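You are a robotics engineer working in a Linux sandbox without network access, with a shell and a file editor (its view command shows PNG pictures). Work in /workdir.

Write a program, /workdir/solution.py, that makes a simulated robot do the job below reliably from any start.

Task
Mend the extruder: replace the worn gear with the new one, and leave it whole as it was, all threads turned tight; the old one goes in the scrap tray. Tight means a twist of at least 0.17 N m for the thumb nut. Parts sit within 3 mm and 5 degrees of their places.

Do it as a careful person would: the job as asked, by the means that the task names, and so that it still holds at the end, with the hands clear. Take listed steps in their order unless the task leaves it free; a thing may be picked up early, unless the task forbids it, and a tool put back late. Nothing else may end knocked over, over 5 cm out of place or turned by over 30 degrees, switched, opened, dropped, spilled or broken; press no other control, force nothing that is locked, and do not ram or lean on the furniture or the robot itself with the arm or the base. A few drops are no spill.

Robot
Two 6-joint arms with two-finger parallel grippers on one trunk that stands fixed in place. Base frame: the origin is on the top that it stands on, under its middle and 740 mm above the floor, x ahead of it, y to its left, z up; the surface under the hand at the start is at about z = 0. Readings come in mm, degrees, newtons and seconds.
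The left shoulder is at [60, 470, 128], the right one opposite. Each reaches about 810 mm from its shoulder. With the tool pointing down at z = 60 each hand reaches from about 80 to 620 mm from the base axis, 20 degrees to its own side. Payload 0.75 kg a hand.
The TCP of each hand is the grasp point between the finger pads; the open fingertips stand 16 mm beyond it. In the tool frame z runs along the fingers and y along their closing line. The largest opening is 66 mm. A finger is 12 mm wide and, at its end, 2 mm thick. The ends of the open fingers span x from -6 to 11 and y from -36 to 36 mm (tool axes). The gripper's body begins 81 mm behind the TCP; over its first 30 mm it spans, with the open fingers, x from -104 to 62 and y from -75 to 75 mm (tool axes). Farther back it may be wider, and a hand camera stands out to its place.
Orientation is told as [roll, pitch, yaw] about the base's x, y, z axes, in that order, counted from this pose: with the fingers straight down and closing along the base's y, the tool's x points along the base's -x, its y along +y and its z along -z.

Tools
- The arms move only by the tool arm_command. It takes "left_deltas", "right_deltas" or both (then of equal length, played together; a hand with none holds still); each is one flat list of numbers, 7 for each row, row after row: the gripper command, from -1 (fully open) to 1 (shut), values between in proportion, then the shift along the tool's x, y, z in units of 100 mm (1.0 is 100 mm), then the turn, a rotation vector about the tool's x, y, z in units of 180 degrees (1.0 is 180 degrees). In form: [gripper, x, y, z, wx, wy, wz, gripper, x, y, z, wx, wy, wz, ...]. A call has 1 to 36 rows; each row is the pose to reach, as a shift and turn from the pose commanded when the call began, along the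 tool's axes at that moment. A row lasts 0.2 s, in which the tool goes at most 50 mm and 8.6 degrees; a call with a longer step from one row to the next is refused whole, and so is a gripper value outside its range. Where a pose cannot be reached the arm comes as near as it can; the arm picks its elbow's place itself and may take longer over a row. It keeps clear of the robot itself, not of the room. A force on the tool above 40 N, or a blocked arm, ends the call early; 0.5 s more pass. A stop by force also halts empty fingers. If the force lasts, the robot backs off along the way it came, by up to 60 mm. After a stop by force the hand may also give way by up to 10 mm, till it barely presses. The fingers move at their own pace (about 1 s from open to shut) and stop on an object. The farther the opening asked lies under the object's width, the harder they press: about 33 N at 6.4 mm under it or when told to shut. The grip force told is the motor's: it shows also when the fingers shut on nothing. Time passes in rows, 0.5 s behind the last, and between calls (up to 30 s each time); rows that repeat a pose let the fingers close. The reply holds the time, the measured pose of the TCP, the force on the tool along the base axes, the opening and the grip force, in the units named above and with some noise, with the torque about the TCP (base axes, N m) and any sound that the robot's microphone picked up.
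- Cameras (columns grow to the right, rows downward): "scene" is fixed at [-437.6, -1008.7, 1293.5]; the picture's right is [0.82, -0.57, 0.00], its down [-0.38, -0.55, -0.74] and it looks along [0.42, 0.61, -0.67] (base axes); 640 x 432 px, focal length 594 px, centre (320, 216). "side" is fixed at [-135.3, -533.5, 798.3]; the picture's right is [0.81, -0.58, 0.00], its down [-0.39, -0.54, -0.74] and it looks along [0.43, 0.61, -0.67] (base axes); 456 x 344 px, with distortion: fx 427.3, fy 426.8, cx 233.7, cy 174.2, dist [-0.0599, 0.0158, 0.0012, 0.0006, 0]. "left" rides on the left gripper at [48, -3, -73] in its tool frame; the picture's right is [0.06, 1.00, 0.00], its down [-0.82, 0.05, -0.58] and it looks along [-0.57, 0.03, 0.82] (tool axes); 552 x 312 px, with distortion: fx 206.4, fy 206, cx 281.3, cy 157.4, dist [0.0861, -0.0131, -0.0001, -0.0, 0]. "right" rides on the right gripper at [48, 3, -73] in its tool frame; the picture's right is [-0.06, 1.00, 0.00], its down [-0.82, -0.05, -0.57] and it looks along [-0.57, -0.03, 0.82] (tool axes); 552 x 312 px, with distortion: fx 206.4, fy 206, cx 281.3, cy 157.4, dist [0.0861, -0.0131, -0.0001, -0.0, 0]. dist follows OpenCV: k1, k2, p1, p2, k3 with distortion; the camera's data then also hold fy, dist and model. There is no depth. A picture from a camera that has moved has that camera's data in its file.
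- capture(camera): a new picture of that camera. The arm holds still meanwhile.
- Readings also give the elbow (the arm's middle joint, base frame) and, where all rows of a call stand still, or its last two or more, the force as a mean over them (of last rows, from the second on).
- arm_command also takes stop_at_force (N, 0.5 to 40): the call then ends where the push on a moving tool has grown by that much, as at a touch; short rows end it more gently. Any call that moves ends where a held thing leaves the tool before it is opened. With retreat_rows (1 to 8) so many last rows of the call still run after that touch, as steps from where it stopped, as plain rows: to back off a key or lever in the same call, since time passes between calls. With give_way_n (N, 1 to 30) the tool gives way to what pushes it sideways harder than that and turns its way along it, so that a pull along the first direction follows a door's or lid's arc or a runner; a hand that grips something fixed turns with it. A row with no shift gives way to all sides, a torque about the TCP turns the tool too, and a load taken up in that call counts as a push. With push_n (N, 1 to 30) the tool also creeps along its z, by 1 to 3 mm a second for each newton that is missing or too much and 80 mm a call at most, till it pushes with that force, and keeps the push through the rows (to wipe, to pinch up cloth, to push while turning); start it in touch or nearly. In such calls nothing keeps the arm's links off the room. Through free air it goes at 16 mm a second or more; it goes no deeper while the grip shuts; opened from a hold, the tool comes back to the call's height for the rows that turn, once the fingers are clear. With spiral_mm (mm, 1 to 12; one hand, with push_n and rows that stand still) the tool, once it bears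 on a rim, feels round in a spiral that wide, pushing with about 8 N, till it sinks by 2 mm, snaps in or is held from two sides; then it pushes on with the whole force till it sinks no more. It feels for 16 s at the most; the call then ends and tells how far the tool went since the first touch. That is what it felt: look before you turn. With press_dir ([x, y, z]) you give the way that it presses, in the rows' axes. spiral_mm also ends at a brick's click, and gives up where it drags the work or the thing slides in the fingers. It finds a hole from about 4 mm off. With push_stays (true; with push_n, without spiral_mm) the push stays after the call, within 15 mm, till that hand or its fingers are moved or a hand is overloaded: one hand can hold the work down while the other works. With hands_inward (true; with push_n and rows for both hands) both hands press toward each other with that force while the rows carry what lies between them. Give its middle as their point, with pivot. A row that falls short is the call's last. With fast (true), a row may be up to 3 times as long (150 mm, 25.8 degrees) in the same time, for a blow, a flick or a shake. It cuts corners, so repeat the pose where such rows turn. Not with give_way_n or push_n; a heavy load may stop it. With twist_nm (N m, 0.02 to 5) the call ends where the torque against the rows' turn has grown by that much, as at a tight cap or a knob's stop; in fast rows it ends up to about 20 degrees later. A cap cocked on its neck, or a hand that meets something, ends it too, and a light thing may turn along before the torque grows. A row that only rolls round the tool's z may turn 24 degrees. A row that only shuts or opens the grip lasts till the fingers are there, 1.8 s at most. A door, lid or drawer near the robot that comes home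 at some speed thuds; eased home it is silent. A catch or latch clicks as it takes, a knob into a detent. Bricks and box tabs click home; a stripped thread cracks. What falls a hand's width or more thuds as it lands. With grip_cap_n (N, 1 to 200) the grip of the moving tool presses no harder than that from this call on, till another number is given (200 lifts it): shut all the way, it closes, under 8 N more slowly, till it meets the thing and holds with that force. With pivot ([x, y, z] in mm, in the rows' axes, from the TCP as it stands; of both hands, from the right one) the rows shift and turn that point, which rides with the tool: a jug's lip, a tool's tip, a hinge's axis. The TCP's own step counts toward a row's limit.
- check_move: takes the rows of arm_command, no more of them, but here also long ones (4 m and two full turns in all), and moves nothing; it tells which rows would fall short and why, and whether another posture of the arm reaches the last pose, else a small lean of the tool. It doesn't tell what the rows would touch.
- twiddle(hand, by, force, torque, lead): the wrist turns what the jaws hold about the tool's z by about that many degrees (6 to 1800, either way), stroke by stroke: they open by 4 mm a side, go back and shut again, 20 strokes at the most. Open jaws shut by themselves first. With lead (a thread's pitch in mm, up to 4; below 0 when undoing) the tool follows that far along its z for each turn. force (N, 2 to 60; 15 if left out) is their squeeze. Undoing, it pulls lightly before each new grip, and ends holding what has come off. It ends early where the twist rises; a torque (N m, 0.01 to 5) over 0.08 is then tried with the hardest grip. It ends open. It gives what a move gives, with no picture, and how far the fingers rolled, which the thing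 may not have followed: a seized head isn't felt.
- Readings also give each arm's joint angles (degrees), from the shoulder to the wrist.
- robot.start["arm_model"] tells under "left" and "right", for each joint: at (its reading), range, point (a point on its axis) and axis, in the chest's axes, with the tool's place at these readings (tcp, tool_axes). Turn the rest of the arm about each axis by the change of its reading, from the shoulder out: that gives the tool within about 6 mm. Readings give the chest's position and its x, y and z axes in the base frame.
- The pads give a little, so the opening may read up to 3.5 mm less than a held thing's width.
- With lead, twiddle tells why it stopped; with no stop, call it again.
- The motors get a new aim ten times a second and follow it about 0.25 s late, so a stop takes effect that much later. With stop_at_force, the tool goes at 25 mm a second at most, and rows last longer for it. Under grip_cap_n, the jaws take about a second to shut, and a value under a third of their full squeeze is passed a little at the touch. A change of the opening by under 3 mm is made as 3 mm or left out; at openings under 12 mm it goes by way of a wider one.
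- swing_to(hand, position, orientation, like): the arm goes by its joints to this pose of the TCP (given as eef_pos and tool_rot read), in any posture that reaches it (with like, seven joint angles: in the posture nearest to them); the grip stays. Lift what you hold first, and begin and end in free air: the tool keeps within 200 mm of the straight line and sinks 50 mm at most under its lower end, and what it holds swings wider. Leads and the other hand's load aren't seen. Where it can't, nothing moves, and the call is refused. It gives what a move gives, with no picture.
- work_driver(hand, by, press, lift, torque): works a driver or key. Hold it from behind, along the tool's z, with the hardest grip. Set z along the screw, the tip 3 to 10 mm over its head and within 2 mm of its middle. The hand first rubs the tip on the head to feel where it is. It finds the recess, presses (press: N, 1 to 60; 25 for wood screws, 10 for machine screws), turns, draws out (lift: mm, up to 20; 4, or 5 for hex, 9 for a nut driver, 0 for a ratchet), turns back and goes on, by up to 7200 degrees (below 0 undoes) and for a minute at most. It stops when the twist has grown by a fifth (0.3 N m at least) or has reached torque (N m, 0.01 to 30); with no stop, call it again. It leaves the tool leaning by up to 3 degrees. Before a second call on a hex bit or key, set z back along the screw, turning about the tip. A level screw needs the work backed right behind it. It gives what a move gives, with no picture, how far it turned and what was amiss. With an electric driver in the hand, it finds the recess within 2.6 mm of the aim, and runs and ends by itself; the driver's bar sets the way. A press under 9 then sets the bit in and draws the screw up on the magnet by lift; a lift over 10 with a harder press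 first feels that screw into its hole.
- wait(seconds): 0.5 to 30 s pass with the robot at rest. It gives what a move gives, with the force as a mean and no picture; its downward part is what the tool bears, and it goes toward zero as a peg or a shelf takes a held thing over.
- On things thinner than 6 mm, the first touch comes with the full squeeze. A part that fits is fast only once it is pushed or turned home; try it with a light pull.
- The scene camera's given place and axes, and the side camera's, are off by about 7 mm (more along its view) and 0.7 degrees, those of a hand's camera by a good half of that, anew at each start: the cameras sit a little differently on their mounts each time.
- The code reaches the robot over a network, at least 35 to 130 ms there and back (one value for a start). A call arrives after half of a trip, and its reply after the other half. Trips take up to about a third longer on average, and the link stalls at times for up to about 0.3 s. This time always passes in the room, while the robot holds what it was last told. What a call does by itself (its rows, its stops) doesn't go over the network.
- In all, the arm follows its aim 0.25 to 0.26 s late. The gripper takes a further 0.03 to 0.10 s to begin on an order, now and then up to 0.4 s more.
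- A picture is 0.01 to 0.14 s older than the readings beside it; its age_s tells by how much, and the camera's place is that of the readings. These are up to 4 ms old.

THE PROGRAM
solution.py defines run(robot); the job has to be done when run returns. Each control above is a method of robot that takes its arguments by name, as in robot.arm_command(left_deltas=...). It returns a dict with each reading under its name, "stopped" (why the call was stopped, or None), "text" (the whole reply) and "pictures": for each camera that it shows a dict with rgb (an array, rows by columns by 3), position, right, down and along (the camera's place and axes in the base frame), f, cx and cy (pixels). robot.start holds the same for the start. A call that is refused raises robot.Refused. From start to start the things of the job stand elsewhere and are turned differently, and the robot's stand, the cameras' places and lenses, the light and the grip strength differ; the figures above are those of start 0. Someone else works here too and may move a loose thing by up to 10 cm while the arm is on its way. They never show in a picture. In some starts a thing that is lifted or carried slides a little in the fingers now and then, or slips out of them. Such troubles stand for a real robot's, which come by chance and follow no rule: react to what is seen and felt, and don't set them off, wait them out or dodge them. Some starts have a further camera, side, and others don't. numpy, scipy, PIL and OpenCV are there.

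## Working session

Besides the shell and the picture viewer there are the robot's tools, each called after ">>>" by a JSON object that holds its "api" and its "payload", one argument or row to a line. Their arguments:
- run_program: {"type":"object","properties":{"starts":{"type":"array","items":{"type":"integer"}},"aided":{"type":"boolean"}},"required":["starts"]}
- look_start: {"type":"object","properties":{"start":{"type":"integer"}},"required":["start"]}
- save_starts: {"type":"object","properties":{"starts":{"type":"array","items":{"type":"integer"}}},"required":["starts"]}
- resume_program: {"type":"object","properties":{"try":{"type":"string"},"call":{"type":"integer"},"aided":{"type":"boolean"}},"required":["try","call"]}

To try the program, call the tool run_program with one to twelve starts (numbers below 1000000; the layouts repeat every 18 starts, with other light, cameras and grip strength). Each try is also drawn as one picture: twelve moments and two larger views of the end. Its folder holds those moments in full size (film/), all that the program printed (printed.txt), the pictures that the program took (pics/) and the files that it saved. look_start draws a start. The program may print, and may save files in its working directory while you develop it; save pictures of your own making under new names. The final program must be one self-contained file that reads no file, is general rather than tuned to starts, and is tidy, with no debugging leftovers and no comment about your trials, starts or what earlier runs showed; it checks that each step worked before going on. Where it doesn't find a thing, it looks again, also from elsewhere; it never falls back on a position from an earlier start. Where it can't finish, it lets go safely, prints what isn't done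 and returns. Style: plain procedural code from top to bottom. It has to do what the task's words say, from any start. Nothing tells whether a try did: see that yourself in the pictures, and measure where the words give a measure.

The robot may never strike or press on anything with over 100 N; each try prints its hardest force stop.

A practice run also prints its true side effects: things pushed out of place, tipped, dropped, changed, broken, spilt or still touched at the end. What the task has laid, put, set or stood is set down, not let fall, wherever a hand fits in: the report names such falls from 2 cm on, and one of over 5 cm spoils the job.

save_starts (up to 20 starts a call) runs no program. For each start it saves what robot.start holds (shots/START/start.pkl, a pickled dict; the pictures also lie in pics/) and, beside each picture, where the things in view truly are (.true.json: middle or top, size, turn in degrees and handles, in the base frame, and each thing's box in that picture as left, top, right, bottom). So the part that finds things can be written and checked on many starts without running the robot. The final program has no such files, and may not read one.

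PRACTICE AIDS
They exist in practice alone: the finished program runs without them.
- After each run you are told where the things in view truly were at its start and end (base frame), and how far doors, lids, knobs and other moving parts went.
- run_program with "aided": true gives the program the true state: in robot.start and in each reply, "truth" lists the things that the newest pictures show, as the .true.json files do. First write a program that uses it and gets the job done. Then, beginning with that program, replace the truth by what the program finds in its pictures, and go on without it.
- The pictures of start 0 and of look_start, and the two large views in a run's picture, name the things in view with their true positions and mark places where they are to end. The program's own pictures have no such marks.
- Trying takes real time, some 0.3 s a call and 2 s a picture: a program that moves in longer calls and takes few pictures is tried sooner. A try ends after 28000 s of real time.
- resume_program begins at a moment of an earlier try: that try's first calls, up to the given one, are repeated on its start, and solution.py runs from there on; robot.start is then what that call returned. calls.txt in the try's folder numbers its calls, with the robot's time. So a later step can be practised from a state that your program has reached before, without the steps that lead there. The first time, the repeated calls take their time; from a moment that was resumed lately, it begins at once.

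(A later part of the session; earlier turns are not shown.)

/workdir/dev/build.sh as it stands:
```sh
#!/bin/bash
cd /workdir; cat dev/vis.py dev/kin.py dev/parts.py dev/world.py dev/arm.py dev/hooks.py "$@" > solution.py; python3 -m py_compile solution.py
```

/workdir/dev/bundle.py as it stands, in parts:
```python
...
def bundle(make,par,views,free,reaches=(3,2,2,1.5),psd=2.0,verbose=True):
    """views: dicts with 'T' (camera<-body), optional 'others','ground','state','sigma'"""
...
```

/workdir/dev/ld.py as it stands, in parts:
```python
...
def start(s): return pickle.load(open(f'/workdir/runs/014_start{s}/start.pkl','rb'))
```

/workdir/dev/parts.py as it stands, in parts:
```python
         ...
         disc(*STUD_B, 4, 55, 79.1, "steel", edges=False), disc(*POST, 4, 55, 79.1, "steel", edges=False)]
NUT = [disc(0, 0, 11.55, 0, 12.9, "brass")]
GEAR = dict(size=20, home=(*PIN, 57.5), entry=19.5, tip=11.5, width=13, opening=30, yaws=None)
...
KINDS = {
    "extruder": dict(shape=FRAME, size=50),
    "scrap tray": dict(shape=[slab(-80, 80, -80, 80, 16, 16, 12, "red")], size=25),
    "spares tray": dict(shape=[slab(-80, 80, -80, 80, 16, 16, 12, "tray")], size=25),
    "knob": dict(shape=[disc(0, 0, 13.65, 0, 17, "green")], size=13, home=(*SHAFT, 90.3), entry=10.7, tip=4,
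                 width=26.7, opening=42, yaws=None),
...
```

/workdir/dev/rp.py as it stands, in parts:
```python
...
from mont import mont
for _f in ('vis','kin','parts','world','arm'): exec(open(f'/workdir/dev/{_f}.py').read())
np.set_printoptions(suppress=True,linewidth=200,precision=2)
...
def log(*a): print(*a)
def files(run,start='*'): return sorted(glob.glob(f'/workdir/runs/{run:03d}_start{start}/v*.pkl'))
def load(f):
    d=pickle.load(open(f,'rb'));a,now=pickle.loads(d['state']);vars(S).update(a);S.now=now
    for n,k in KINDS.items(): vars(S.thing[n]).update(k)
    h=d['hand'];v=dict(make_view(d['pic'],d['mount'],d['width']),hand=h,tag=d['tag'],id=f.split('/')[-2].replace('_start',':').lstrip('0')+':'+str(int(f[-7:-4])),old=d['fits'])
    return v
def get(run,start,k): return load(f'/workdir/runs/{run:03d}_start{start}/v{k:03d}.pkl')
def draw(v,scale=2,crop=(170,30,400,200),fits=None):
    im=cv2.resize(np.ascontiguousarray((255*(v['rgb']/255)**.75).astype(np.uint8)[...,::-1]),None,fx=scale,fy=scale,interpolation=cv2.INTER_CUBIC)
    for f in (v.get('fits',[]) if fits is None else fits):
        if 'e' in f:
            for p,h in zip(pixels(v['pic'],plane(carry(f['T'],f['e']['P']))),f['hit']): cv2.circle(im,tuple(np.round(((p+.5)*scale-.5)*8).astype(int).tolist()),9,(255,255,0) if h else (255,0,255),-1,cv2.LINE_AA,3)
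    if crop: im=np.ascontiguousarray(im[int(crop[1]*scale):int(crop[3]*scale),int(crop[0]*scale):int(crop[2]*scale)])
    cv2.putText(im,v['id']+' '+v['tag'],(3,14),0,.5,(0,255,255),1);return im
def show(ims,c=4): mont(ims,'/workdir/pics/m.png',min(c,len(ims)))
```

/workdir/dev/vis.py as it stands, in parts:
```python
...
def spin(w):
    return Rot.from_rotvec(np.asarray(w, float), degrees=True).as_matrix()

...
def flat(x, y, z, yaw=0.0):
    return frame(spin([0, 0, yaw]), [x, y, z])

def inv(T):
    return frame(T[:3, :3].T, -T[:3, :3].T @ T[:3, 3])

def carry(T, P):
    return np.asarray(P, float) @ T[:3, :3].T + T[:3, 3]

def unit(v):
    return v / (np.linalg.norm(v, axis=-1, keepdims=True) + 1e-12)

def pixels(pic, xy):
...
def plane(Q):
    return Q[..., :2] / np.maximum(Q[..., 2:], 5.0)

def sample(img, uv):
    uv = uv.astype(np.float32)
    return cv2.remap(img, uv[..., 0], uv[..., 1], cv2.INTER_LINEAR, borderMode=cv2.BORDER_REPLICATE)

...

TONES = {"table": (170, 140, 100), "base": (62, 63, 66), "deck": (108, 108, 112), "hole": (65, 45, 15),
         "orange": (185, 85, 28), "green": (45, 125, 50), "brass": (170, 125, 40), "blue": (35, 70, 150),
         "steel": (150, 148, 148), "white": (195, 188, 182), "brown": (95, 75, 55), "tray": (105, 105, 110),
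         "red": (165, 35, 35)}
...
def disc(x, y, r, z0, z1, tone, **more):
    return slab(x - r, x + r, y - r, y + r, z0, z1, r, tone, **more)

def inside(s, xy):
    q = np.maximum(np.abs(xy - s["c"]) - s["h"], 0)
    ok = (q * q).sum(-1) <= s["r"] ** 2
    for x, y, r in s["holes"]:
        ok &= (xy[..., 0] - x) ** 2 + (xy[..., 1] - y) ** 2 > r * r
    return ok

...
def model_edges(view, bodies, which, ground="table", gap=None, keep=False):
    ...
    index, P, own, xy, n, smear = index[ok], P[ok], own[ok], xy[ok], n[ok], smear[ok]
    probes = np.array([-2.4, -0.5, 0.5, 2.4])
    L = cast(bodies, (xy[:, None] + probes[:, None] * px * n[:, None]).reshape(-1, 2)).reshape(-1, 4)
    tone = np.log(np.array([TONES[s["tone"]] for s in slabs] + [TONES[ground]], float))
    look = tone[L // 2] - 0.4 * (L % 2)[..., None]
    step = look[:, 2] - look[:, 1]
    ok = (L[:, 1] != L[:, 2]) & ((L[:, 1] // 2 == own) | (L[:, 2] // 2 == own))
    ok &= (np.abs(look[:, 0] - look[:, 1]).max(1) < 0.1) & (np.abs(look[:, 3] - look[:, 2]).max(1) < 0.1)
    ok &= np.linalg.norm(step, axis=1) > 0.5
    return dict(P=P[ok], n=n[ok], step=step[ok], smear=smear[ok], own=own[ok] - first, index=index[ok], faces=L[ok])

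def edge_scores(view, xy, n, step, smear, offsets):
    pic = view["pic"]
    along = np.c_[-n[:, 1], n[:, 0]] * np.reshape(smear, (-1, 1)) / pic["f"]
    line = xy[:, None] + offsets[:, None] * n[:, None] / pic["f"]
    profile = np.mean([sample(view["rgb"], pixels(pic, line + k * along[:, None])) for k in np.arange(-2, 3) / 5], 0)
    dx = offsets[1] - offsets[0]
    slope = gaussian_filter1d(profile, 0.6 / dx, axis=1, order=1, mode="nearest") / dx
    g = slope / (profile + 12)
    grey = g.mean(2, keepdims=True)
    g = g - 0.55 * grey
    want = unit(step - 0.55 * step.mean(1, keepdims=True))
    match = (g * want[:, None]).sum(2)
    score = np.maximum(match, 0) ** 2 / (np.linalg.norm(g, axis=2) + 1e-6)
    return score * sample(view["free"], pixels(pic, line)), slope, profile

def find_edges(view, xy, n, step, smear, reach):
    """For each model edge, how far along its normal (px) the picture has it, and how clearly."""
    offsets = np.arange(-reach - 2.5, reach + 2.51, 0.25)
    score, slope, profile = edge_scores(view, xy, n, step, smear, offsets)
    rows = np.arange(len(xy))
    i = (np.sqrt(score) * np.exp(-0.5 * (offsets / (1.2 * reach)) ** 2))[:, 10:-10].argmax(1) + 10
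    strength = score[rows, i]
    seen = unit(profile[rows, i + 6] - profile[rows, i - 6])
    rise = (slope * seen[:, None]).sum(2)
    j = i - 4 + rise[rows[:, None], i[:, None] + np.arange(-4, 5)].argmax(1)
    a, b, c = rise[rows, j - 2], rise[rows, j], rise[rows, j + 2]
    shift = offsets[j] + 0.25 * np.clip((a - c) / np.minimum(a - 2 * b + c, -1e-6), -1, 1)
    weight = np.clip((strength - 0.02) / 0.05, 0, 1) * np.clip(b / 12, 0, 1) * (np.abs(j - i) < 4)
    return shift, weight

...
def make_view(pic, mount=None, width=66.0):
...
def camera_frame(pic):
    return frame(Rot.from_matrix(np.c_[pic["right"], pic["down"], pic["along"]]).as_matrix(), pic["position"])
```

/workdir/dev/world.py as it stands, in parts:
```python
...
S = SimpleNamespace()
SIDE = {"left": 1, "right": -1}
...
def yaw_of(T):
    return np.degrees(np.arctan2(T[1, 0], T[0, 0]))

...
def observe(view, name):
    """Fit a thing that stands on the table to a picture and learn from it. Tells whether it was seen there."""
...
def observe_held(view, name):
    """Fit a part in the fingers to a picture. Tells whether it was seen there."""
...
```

View /workdir/pics/m.png

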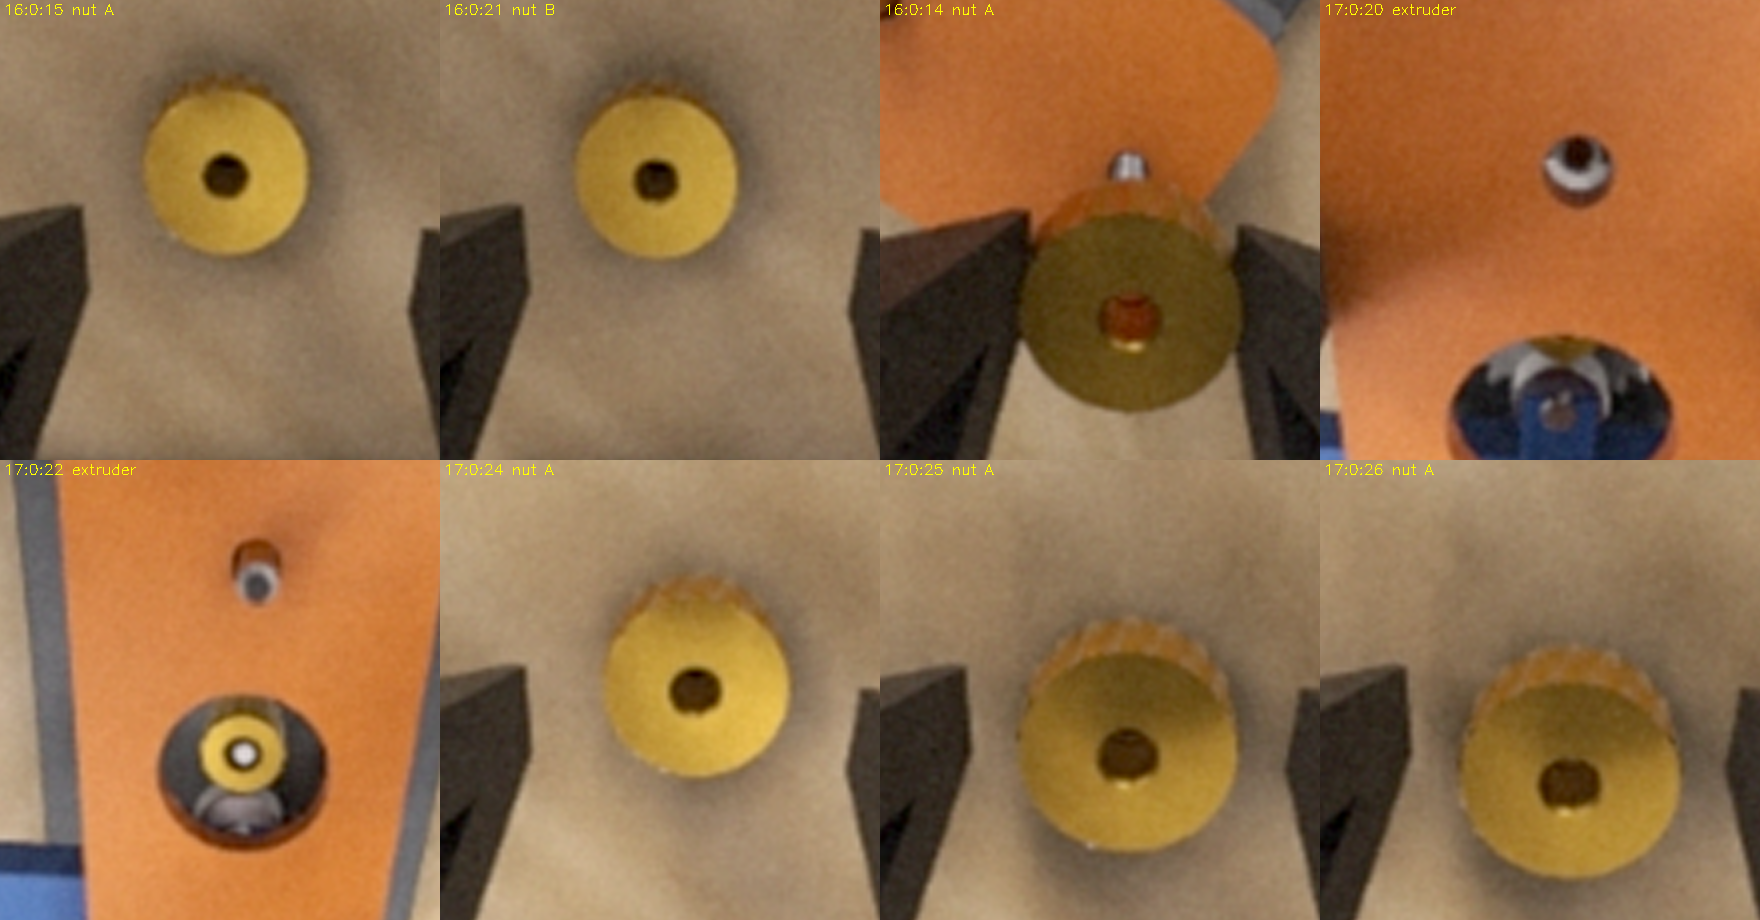

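```bash
cd /workdir; python3 - <<'E'
s=open('dev/vis.py').read()
s=s.replace('''    ok &= np.linalg.norm(step, axis=1) > 0.5
''','''    mirror = np.array([s["tone"] == "brass" for s in slabs] + [False])[L // 2] & (L % 2 == 1)
    ok &= (np.linalg.norm(step, axis=1) > 0.5) & ~mirror.any(1)
''').replace('"brass": (170, 125, 40)','"brass": (165, 128, 36)').replace('"hole": (65, 45, 15)','"hole": (70, 42, 14)')
open('dev/vis.py','w').write(s)
s=open('dev/parts.py').read()
s=s.replace('NUT = [disc(0, 0, 11.55, 0, 12.9, "brass")]','NUT = [disc(0, 0, 11.55, 0, 12.9, "brass"), disc(0, 0, 3.2, 13, 13, "hole")]')
open('dev/parts.py','w').write(s)
E
cat > dev/t12.py <<'E'
exec(open('/workdir/dev/rp.py').read())
from bundle import bundle
V=[]
for r,k in [(16,15),(16,21)]+[(17,k) for k in (23,24,25,26,32,33,34,35)]:
    v=get(r,0,k);observe(v,v['tag']);f=v['fits'][0];print(v['id'],round(f['good'],2),f['count'],f['d']);v['T']=f['T'];v['sigma']=[2,2,.3,.2,.2,1];V.append(v)
bundle(lambda p,s:[disc(0,0,p['r'],0,12.9,'brass'),disc(0,0,p['o'],13-0*p['z'],13,'hole')],dict(r=11.55,o=3.2,z=0),V,['r','o'])
for v in V: print(v['fit']['hit'].mean().round(2),v['fit']['r'].round(1)[::3],v['fit']['w'].round(1)[::3]) if v['id'] in('16:0:21','17:0:25') else print(v['fit']['hit'].mean().round(2))
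show([draw(v,4,(215,50,325,165),[v['fit']]) for v in V[:8]])
E
python3 dev/t12.py
```

```text
16:0:15 0.53 26 [-0.38 -0.2  -0.41  0.14 -0.02 -0.03]
16:0:21 0.46 23 [ 1.68  0.95 -0.38  0.14 -0.    0.12]
17:0:23 0.32 14 [-0.45 -0.   -0.45  0.1   0.19  0.02]
17:0:24 0.48 25 [-0.54  0.02 -0.42  0.15  0.1   0.02]
17:0:25 0.49 30 [-0.71 -0.14 -0.01  0.07 -0.13  0.02]
17:0:26 0.43 25 [-0.35 -0.07 -0.43  0.16 -0.08  0.02]
17:0:32 0.18 8 [ 0.62  0.51 -0.29 -0.    0.08 -0.01]
17:0:33 0.5 25 [ 1.06  0.77 -0.98 -0.5  -0.22 -0.  ]
17:0:34 0.79 46 [ 0.79  0.85 -0.72 -0.04 -0.51 -0.  ]
17:0:35 0.71 42 [-0.06  0.06  0.12 -0.36 -0.67 -0.02]
median |r| 0.104 inliers 0.95
r=11.50±0.03, o=3.22±0.03
0.51
0.48 [-0.2 -0.1 -0.2 -0.2 -0.2 -0.1  0.2 -0.  -0.  -0.2  0.3  0.3 -0.   0.3 -0.1 -0.   0. ] [0. 0. 0. 0. 0. 0. 1. 1. 0. 1. 0. 0. 0. 1. 1. 1. 1.]
0.34
0.46
0.43 [-0.2 -0.3 -0.3 -0.1 -0.   0.3 -0.2 -0.8 -0.1  0.  -0.2 -0.3 -0.1  0.2  1.   1.2 -0.1  0.1 -0.1 -0.1  1.1] [0.  0.  0.  0.  0.  0.  0.  1.  1.  0.9 0.  0.  0.  0.  0.8 1.  1.  1.  1.  1.  1. ]
0.36
0.2
0.5
0.84
0.75
```

View /workdir/pics/m.png

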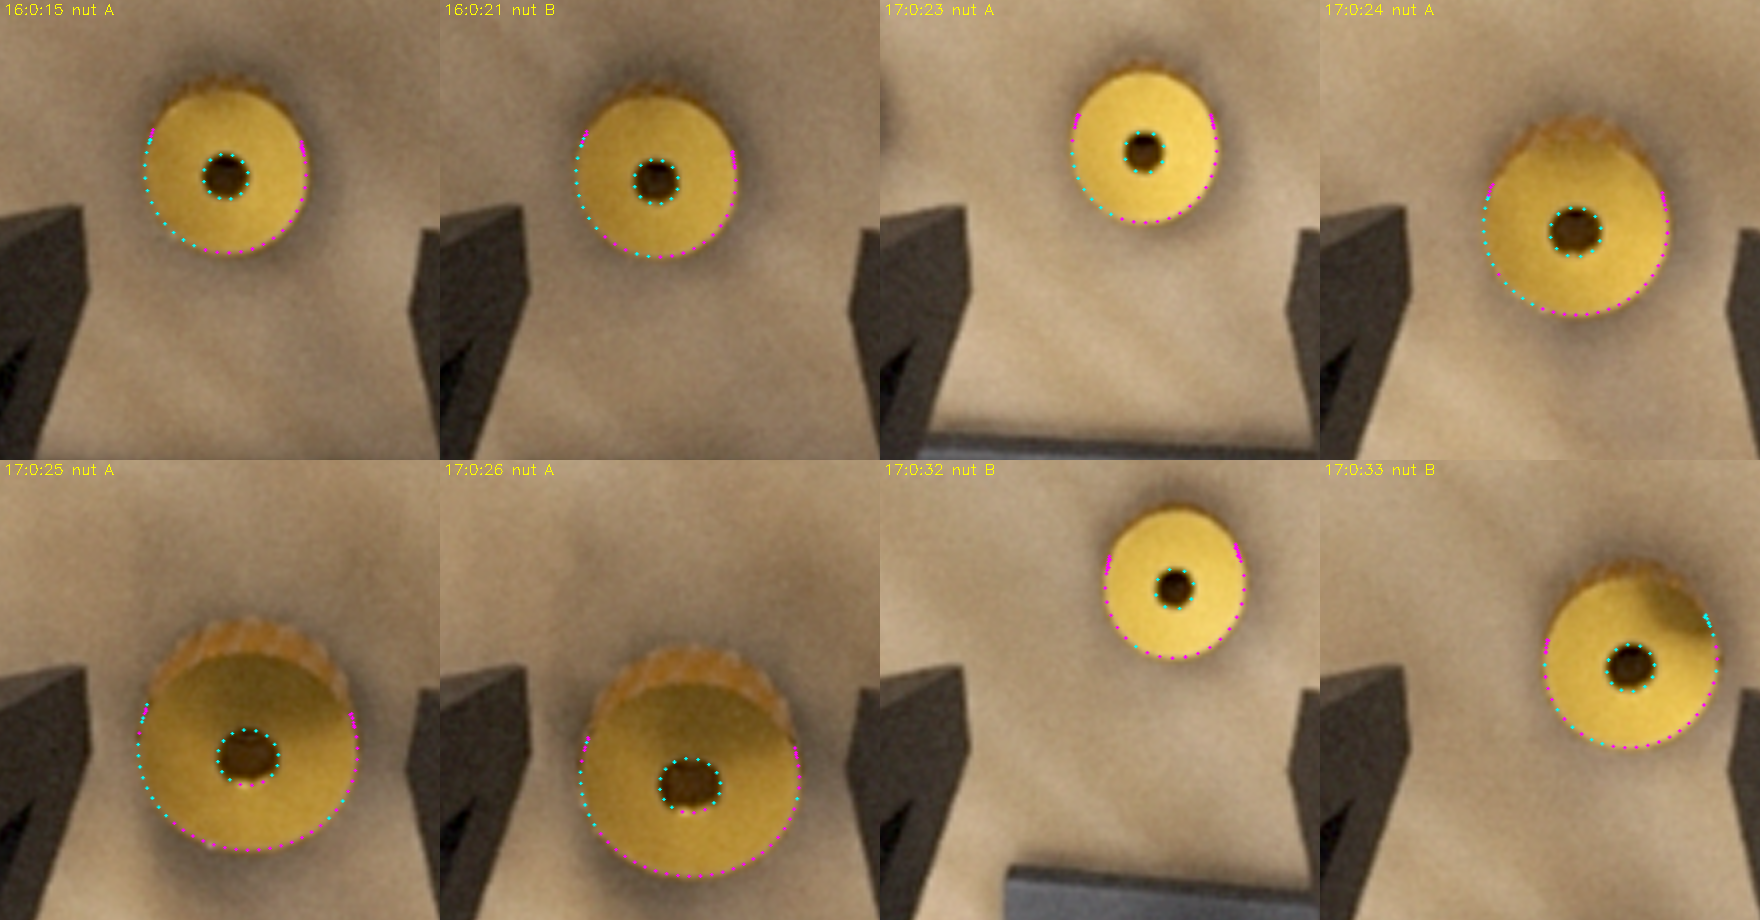

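```bash
cd /workdir; cat > dev/t13.py <<'E'
exec(open('/workdir/dev/rp.py').read())
from collections import defaultdict
R=defaultdict(list);import time;t=time.time()
for f in files(16)+files(17):
    v=load(f);n=v['tag'];held=[k for k,t_ in S.thing.items() if t_.state in SIDE]
    for k in held: observe_held(v,k);R['held '+k[:4]].append(v['fits'][-1])
    if n not in held: observe(v,n);R[n[:4]].append(v['fits'][-1])
for k,fs in R.items(): g=[f['good'] for f in fs];print(f"{k:10s} n{len(fs)} good min {min(g):.2f} p25 {np.percentile(g,25):.2f} med {np.median(g):.2f} cnt {min(f['count'] for f in fs)}",np.sqrt(np.mean([f['d']**2 for f in fs if f['surprise']<5],0)))
print(time.time()-t)
E
python3 dev/t13.py; python3 - <<'E'
s=open('/workdir/dev/vis.py').read()
s=s.replace('''    g = slope / (profile + 12)
    grey = g.mean(2, keepdims=True)
    g = g - 0.55 * grey
    want = unit(step - 0.55 * step.mean(1, keepdims=True))
''','''    g = slope / (profile + 12)
    hue = np.linalg.norm(step - step.mean(1, keepdims=True), axis=1, keepdims=True)
    unlit = np.where(hue > np.abs(step.mean(1, keepdims=True)), 1.0, 0.55)
    g = g - unlit[:, None] * g.mean(2, keepdims=True)
    want = unit(step - unlit * step.mean(1, keepdims=True))
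''')
s=s.replace('''j = i - 4 + rise[rows[:, None], i[:, None] + np.arange(-4, 5)].argmax(1)''','''j = i - 6 + rise[rows[:, None], i[:, None] + np.arange(-6, 7)].argmax(1)''').replace("(np.abs(j - i) < 4)","(np.abs(j - i) < 6)")
s=s.replace("np.clip((strength - 0.02) / 0.05, 0, 1) * np.clip(b / 12, 0, 1)","np.clip((strength - 0.015) / 0.04, 0, 1) * np.clip(b / 10, 0, 1)")
open('/workdir/dev/vis.py','w').write(s)
E
python3 dev/t13.py
```

```text
extr       n52 good min 0.35 p25 0.67 med 0.76 cnt 38 [0.38 0.32 0.25 0.08 0.1  0.25]
held knob  n5 good min 0.81 p25 0.84 med 0.85 cnt 56 [0.01 0.65 0.13 1.33 0.06 0.  ]
knob       n5 good min 0.62 p25 0.73 med 0.86 cnt 61 [0.28 0.26 0.15 0.21 0.38 0.02]
held nut   n10 good min 0.81 p25 0.87 med 0.90 cnt 29 [0.39 0.07 0.15 0.01 0.4  0.  ]
nut        n10 good min 0.18 p25 0.44 med 0.49 cnt 8 [0.79 0.5  0.5  0.22 0.29 0.04]
held cove  n5 good min 0.82 p25 0.89 med 0.89 cnt 173 [0.24 0.03 0.11 0.07 0.09 0.21]
cove       n5 good min 0.70 p25 0.74 med 0.77 cnt 100 [0.38 0.19 0.13 0.02 0.05 0.08]
held leve  n5 good min 0.77 p25 0.81 med 0.82 cnt 65 [0.03 0.3  0.09 0.29 0.08 0.09]
leve       n5 good min 0.90 p25 0.91 med 0.92 cnt 85 [0.68 0.19 0.31 0.24 0.16 0.31]
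held worn  n1 good min 0.87 p25 0.87 med 0.87 cnt 34 [0.1  0.04 0.2  0.01 1.3  0.  ]
worn       n1 good min 0.43 p25 0.43 med 0.43 cnt 29 [3.45 1.39 0.46 0.08 0.01 0.  ]
new        n4 good min 0.85 p25 0.88 med 0.92 cnt 86 [0.41 0.22 0.58 0.15 0.05 0.02]
held new   n5 good min 0.49 p25 0.62 med 0.69 cnt 37 [0.05 0.02 0.26 0.41 0.24 0.  ]
8.895235538482666
extr       n52 good min 0.57 p25 0.80 med 0.88 cnt 39 [0.42 0.3  0.25 0.08 0.11 0.25]
held knob  n5 good min 0.84 p25 0.85 med 0.88 cnt 58 [0.01 0.69 0.13 1.44 0.06 0.  ]
knob       n5 good min 0.71 p25 0.78 med 0.89 cnt 61 [0.28 0.26 0.17 0.24 0.38 0.02]
held nut   n10 good min 0.81 p25 0.87 med 0.91 cnt 29 [0.4  0.07 0.16 0.01 0.4  0.  ]
nut        n10 good min 0.89 p25 0.95 med 0.99 cnt 44 [0.82 0.53 0.65 0.32 0.51 0.04]
held cove  n5 good min 0.95 p25 0.97 med 0.97 cnt 193 [0.2  0.03 0.09 0.08 0.07 0.21]
cove       n5 good min 0.98 p25 0.98 med 0.99 cnt 132 [0.39 0.18 0.15 0.03 0.06 0.07]
held leve  n5 good min 0.89 p25 0.91 med 0.93 cnt 71 [0.03 0.25 0.09 0.29 0.03 0.07]
leve       n5 good min 0.90 p25 0.90 med 0.94 cnt 86 [0.68 0.19 0.31 0.25 0.15 0.31]
held worn  n1 good min 0.82 p25 0.82 med 0.82 cnt 32 [0.07 0.04 0.19 0.01 1.42 0.  ]
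worn       n1 good min 0.42 p25 0.42 med 0.42 cnt 28 [3.51 1.35 0.64 0.1  0.   0.  ]
new        n4 good min 0.86 p25 0.90 med 0.94 cnt 86 [0.41 0.21 0.59 0.17 0.07 0.02]
held new   n5 good min 0.59 p25 0.68 med 0.73 cnt 45 [0.04 0.01 0.38 0.24 0.12 0.  ]
8.82545804977417
```

```bash
cd /workdir; cat > dev/find.py <<'E'
# ---------------------------------------------------------------- finding things by colour

CELL = 2.5
GRID = np.stack(np.meshgrid(np.arange(-40, 660, CELL), np.arange(-560, 660, CELL), indexing="ij"), -1)
PALETTE = ("table", "orange", "red", "green", "blue", "brass", "white", "tray", "brown", "base", "black")
COLOUR_AXES = np.array([[1, -1, 0], [0, 1, -1], [0.2, 0.2, 0.2]]).T

def from_above(view, cam, z):
    """The picture's log colours on the level plane at z, and where it shows that plane."""
    Q = carry(inv(cam), np.dstack([GRID, np.full(GRID.shape[:2], z)]))
    uv = np.clip(pixels(view["pic"], plane(Q)), -9, 2000)
    return sample(view["log"], uv), (sample(view["free"], uv) > 0.99) & (Q[..., 2] > 30)

def tone_map(view, cam, z, tone):
    """How surely each cell of that plane has the tone; the table's own colour gives the light."""
    colour, shown = from_above(view, cam, z)
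    wood = shown & (colour[..., 0] - colour[..., 2] > 0.2) & (np.abs(colour[..., 0] - colour[..., 1] - 0.15) < 0.25)
    if wood.sum() < 200:
        return np.zeros(shown.shape), shown
    tones = np.log(np.array([TONES[t] for t in PALETTE]) + 12.0)
    colour = (colour[shown] - np.median(colour[wood], 0) + tones[0]) @ COLOUR_AXES
    apart = ((colour[:, None] - tones @ COLOUR_AXES) ** 2).sum(2)
    odds = np.exp((apart.min(1, keepdims=True) - apart) / 0.02)
    sure = np.zeros(shown.shape)
    sure[shown] = odds[:, PALETTE.index(tone)] / odds.sum(1)
    return sure, shown

def spots(view, cam, shape, floor, period, count=3):
    """Where the picture has a top face of this colour and size: (score, pose), the best first."""
    top = [s for s in shape if s["tone"] == shape[0]["tone"]]
    sure, shown = tone_map(view, cam, floor + top[0]["z"][1], top[0]["tone"])
    n = int((np.linalg.norm(np.abs(top[0]["c"]) + top[0]["h"]) + top[0]["r"] + 25) / CELL)
    cells = CELL * np.stack(np.meshgrid(*[np.arange(-n, n + 1)] * 2, indexing="ij"), -1)
    yaws, scores = np.arange(0, max(period, 1), 7.5), []
    for yaw in yaws:
        face = np.any([inside(s, cells @ spin([0, 0, yaw])[:2, :2]) for s in top], 0).astype(np.float32)
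        away = cv2.distanceTransform((1 - face).astype(np.uint8), cv2.DIST_L2, 3) * CELL
        ring = ((away > 7) & (away < 20)).astype(np.float32)
        scores.append(cv2.filter2D(sure - 0.3 * (shown - sure), -1, face / face.sum())
                      - cv2.filter2D(sure, -1, ring / ring.sum()))
    best, yaw, found = np.max(scores, 0), yaws[np.argmax(scores, 0)], []
    for _ in range(count):
        i = np.unravel_index(best.argmax(), best.shape)
        found.append((best[i], flat(*GRID[i], floor, yaw[i])))
        best[np.linalg.norm(GRID - GRID[i], axis=2) < CELL * n] = -1
    return found

def far_limit(view, cam):
    """How far ahead the table is free of the big white leaflet and the walls."""
    white = tone_map(view, cam, 0, "white")[0] + tone_map(view, cam, 0, "tray")[0] > 0.5
    return white
E
sed -i 's/"hole": (70, 42, 14),/"hole": (70, 42, 14), "black": (25, 25, 27),/' dev/vis.py
sed -i "s/for _f in ('vis','kin','parts','world','arm')/for _f in ('vis','kin','parts','find','world','arm')/" dev/rp.py
cat > dev/t14.py <<'E'
exec(open('/workdir/dev/rp.py').read())
import json,time,os
np.set_printoptions(precision=0)
ims=[]
for s in range(18):
    st=pickle.load(open(f'/workdir/shots/{s}/start.pkl','rb'));T={}
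    for f in glob.glob(f'/workdir/shots/{s}/pics/*.true.json'):
        for t in json.load(open(f))['things']:
            if not('leaflet' in t['name'] and t['centre'][0]>700): T[t['name']]=t
    P=[('S',st['pictures']['scene'])]+([('d',st['pictures']['side'])] if 'side' in st['pictures'] else [])
    if os.path.exists(f'/workdir/runs/014_start{s}/scene.pkl'): P.append(('R',pickle.load(open(f'/workdir/runs/014_start{s}/scene.pkl','rb'))['pictures']['scene']))
    for tag,pic in P:
        v=make_view(pic);cam=camera_frame(pic);o=[];t0=time.time()
        for n,k,fl,per in (('cover','extruder cover',80,180),('scrap tray','scrap tray',0,90),('spares tray','extruder spares tray',0,90),('new gear','new gear',4,0)):
            f=spots(v,cam,KINDS[n]['shape'],fl,per);d=[np.linalg.norm(p[:2,3]-T[k]['centre'][:2]) for _,p in f];i=int(np.argmin(d))
            o.append(f"{n[:3]} #{i} {d[i]:3.0f}mm {f[i][0]:.2f}/{f[1 if i==0 else 0][0]:.2f}"+(f" {(yaw_of(f[i][1])-T[k]['yaw']+per/2)%per-per/2:3.0f}" if per else ''))
        print(s,tag,' | '.join(o))
        if tag=='R' and len(ims)<12:
            c=np.exp(from_above(v,cam,0)[0])-12;ims+=[np.ascontiguousarray(c[::-1,::-1,::-1].clip(0,255).astype(np.uint8)),np.ascontiguousarray(np.dstack([tone_map(v,cam,0,t)[0] for t in('tray','white','table')])[::-1,::-1]*255).astype(np.uint8)]
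print(time.time()-t0);show(ims,4)
E
python3 dev/t14.py
```

```text
0 S cov #0  15mm 0.75/0.00  -2 | scr #0   9mm 0.99/0.00   2 | spa #0  20mm 0.62/0.19  -0 | new #0 325mm 0.64/0.62
0 d cov #0   7mm 0.75/0.00  -2 | scr #0   2mm 0.63/0.00   2 | spa #0  11mm 0.65/0.12  -0 | new #1  11mm 0.55/0.56
1 S cov #0  26mm 0.55/0.00   4 | scr #0  32mm 0.45/0.00   0 | spa #0  35mm 0.64/0.31   2 | new #1 285mm 0.64/0.64
1 d cov #0  12mm 0.58/0.00   4 | scr #0  10mm 0.75/0.00   0 | spa #0  20mm 0.70/0.05   2 | new #1 270mm 0.64/0.77
1 R cov #0  26mm 0.56/0.00   4 | scr #0  50mm 0.05/0.00 -45 | spa #0  37mm 0.67/0.21  -5 | new #1  35mm 0.65/0.66
2 S cov #0   3mm 0.75/0.00   2 | scr #0   4mm 0.98/0.00   2 | spa #0   7mm 0.71/0.02  -0 | new #1   7mm 0.64/0.69
2 d cov #0  18mm 0.63/-0.04  -5 | scr #0  23mm 0.43/-0.08  -5 | spa #0  18mm 0.74/-0.08  -0 | new #2  20mm 0.62/0.64
2 R cov #0   3mm 0.75/0.01   2 | scr #0   4mm 0.98/0.00   2 | spa #0   7mm 0.68/0.00  -0 | new #1   5mm 0.62/0.70
3 S cov #0  14mm 0.75/0.00  -2 | scr #0  11mm 0.75/0.00  -4 | spa #0  16mm 0.49/0.05   1 | new #0 205mm 0.68/0.67
3 d cov #0   8mm 0.58/0.00  -2 | scr #0  17mm 0.96/0.00   4 | spa #1   8mm 0.04/0.21   1 | new #1 200mm 0.54/0.55
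3 R cov #0  14mm 0.75/0.00  -2 | scr #0  12mm 0.97/0.00   4 | spa #0  18mm 0.72/0.12   1 | new #2  16mm 0.65/0.73
4 S cov #0  15mm 0.60/0.00  -2 | scr #0  12mm 0.91/0.00  -2 | spa #0  23mm 0.69/0.09   6 | new #0  22mm 0.63/0.58
4 d cov #0   9mm 0.68/0.07   6 | scr #0  12mm 0.60/0.00  -2 | spa #0  15mm 0.57/0.22  -1 | new #0  16mm 0.59/0.58
4 R cov #0  15mm 0.58/0.00  -2 | scr #0  45mm 0.16/0.00  28 | spa #0  25mm 0.67/0.10   6 | new #1  22mm 0.65/0.66
5 S cov #0  10mm 0.68/0.00  -3 | scr #0  14mm 0.99/0.00   0 | spa #0  63mm 0.29/0.00  -8 | new #0 556mm 0.79/0.71
5 d cov #0  13mm 0.57/0.01  -3 | scr #0  12mm 0.97/0.00   0 | spa #0  24mm 0.32/0.18   8 | new #0  21mm 0.63/0.59
5 R cov #0  10mm 0.66/0.00  -3 | scr #0  14mm 0.99/0.00   0 | spa #1 177mm 0.00/0.13 -30 | new #2 467mm 0.51/0.71
6 S cov #0  12mm 0.78/0.00  -2 | scr #0   4mm 0.32/0.00   2 | spa #0  16mm 0.57/0.02   6 | new #2  18mm 0.62/0.77
6 d cov #0   3mm 0.46/0.00  -2 | scr #0   8mm 0.98/0.00   2 | spa #0   6mm 0.34/0.18   6 | new #1 380mm 0.65/0.65
6 R cov #0  12mm 0.79/0.01  -2 | scr #0  10mm 0.99/0.00   2 | spa #0  18mm 0.66/0.00  -2 | new #0  18mm 0.66/0.62
7 S cov #0   0mm 0.68/0.00  -4 | scr #0   2mm 0.71/0.00  -4 | spa #0   3mm 0.72/0.01   0 | new #2   2mm 0.62/0.64
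7 d cov #0   7mm 0.69/0.01   4 | scr #0   6mm 0.97/0.00  -4 | spa #0  27mm 0.25/0.17 -22 | new #2 218mm 0.57/0.68
7 R cov #0   0mm 0.66/0.00  -4 | scr #0   0mm 0.95/0.00  -4 | spa #0   3mm 0.77/0.03   0 | new #1   2mm 0.64/0.64
8 S cov #0  16mm 0.59/0.00   4 | scr #0  29mm 0.11/0.00  -2 | spa #0  25mm 0.70/0.11   3 | new #0 257mm 0.71/0.62
8 d cov #0   8mm 0.62/0.00  -4 | scr #0  12mm 0.60/0.00   6 | spa #0  12mm 0.72/0.01   3 | new #2 274mm 0.57/0.83
8 R cov #0  16mm 0.58/0.00   4 | scr #0  22mm 0.85/0.00  -2 | spa #0  25mm 0.78/0.11   3 | new #2  23mm 0.63/0.66
9 S cov #0  31mm 0.66/0.00  -5 | scr #0  23mm 0.70/0.00   1 | spa #0  37mm 0.40/0.17  -2 | new #1 307mm 0.62/0.65
9 d cov #0   4mm 0.48/0.02  -5 | scr #0  18mm 0.50/0.00   1 | spa #0   7mm 0.46/0.03  -2 | new #1   5mm 0.59/0.67
9 R cov #0  29mm 0.65/0.00  -5 | scr #1 320mm 0.00/0.00 -29 | spa #0  35mm 0.68/0.00  -2 | new #2  36mm 0.60/0.70
10 S cov #0  35mm 0.64/0.00   0 | scr #0  29mm 0.52/0.00  -6 | spa #0  41mm 0.69/0.11   2 | new #1  42mm 0.59/0.61
10 d cov #0  11mm 0.27/0.00   0 | scr #0  12mm 0.99/0.00   1 | spa #0  13mm 0.58/0.05   2 | new #2 161mm 0.64/0.67
10 R cov #0  35mm 0.63/0.00   0 | scr #0  27mm 0.65/0.00  -6 | spa #0  41mm 0.71/0.08   2 | new #0  42mm 0.63/0.62
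11 S cov #0  11mm 0.59/0.00   2 | scr #0  16mm 0.97/0.00  -0 | spa #0  41mm 0.34/0.00  -4 | new #2   6mm 0.53/0.66
11 d cov #0  13mm 0.65/-0.05   2 | scr #0   5mm 1.00/-0.06  -0 | spa #1  16mm 0.16/0.26   4 | new #0 352mm 0.62/0.61
12 S cov #0  12mm 0.67/0.00  -2 | scr #0   8mm 0.96/0.00  -3 | spa #1  24mm 0.18/0.33   8 | new #1 335mm 0.67/0.68
12 d cov #0   8mm 0.59/-0.00  -2 | scr #0   7mm 0.88/-0.29  -3 | spa #1  31mm 0.11/0.16 -38 | new #1 348mm 0.54/0.58
13 S cov #0  15mm 0.61/0.00   2 | scr #0  15mm 0.95/0.00   1 | spa #0  21mm 0.75/0.00  -0 | new #1 285mm 0.74/0.74
13 d cov #0   7mm 0.54/0.00   2 | scr #0   6mm 0.90/-0.25   1 | spa #0  10mm 0.74/0.34  -0 | new #1  10mm 0.72/0.76
14 S cov #0  14mm 0.76/0.00   3 | scr #0  17mm 0.42/0.00  -3 | spa #0  12mm 0.53/0.05  -4 | new #2 127mm 0.59/0.65
14 d cov #0  11mm 0.54/0.00   3 | scr #0  11mm 0.94/0.00   4 | spa #0  14mm 0.51/0.23  -4 | new #0 171mm 0.58/0.57
14 R cov #0  14mm 0.75/0.00   3 | scr #2  39mm -0.07/0.00  -3 | spa #0  12mm 0.66/0.00  -4 | new #1  12mm 0.61/0.63
15 S cov #0  22mm 0.64/0.00  -5 | scr #0 351mm 0.00/0.00  -2 | spa #0  23mm 0.64/0.02   0 | new #2 249mm 0.61/0.78
15 d cov #0  40mm 0.55/-0.09   2 | scr #0  43mm 0.98/-0.28  -2 | spa #0  51mm 0.49/0.18   0 | new #0 152mm 0.68/0.61
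16 S cov #0  21mm 0.70/0.00  -5 | scr #0  17mm 1.00/0.00   0 | spa #0  28mm 0.71/0.15   2 | new #0  30mm 0.63/0.63
16 d cov #0  10mm 0.58/0.00   2 | scr #0   6mm 0.99/0.00   0 | spa #0   9mm 0.75/0.13   2 | new #0  11mm 0.60/0.59
17 S cov #0   3mm 0.55/0.00  -2 | scr #0   7mm 0.96/0.00  -4 | spa #0  10mm 0.38/0.11   1 | new #1 198mm 0.60/0.68
17 d cov #0   6mm 0.60/0.00  -2 | scr #0   5mm 0.18/0.00   4 | spa #0   8mm 0.68/0.09   1 | new #1   9mm 0.55/0.69
17 R cov #0   3mm 0.65/0.13  -2 | scr #0   7mm 0.96/0.00  -4 | spa #0  10mm 0.53/0.11   1 | new #1  10mm 0.57/0.67
0.7716479301452637
```

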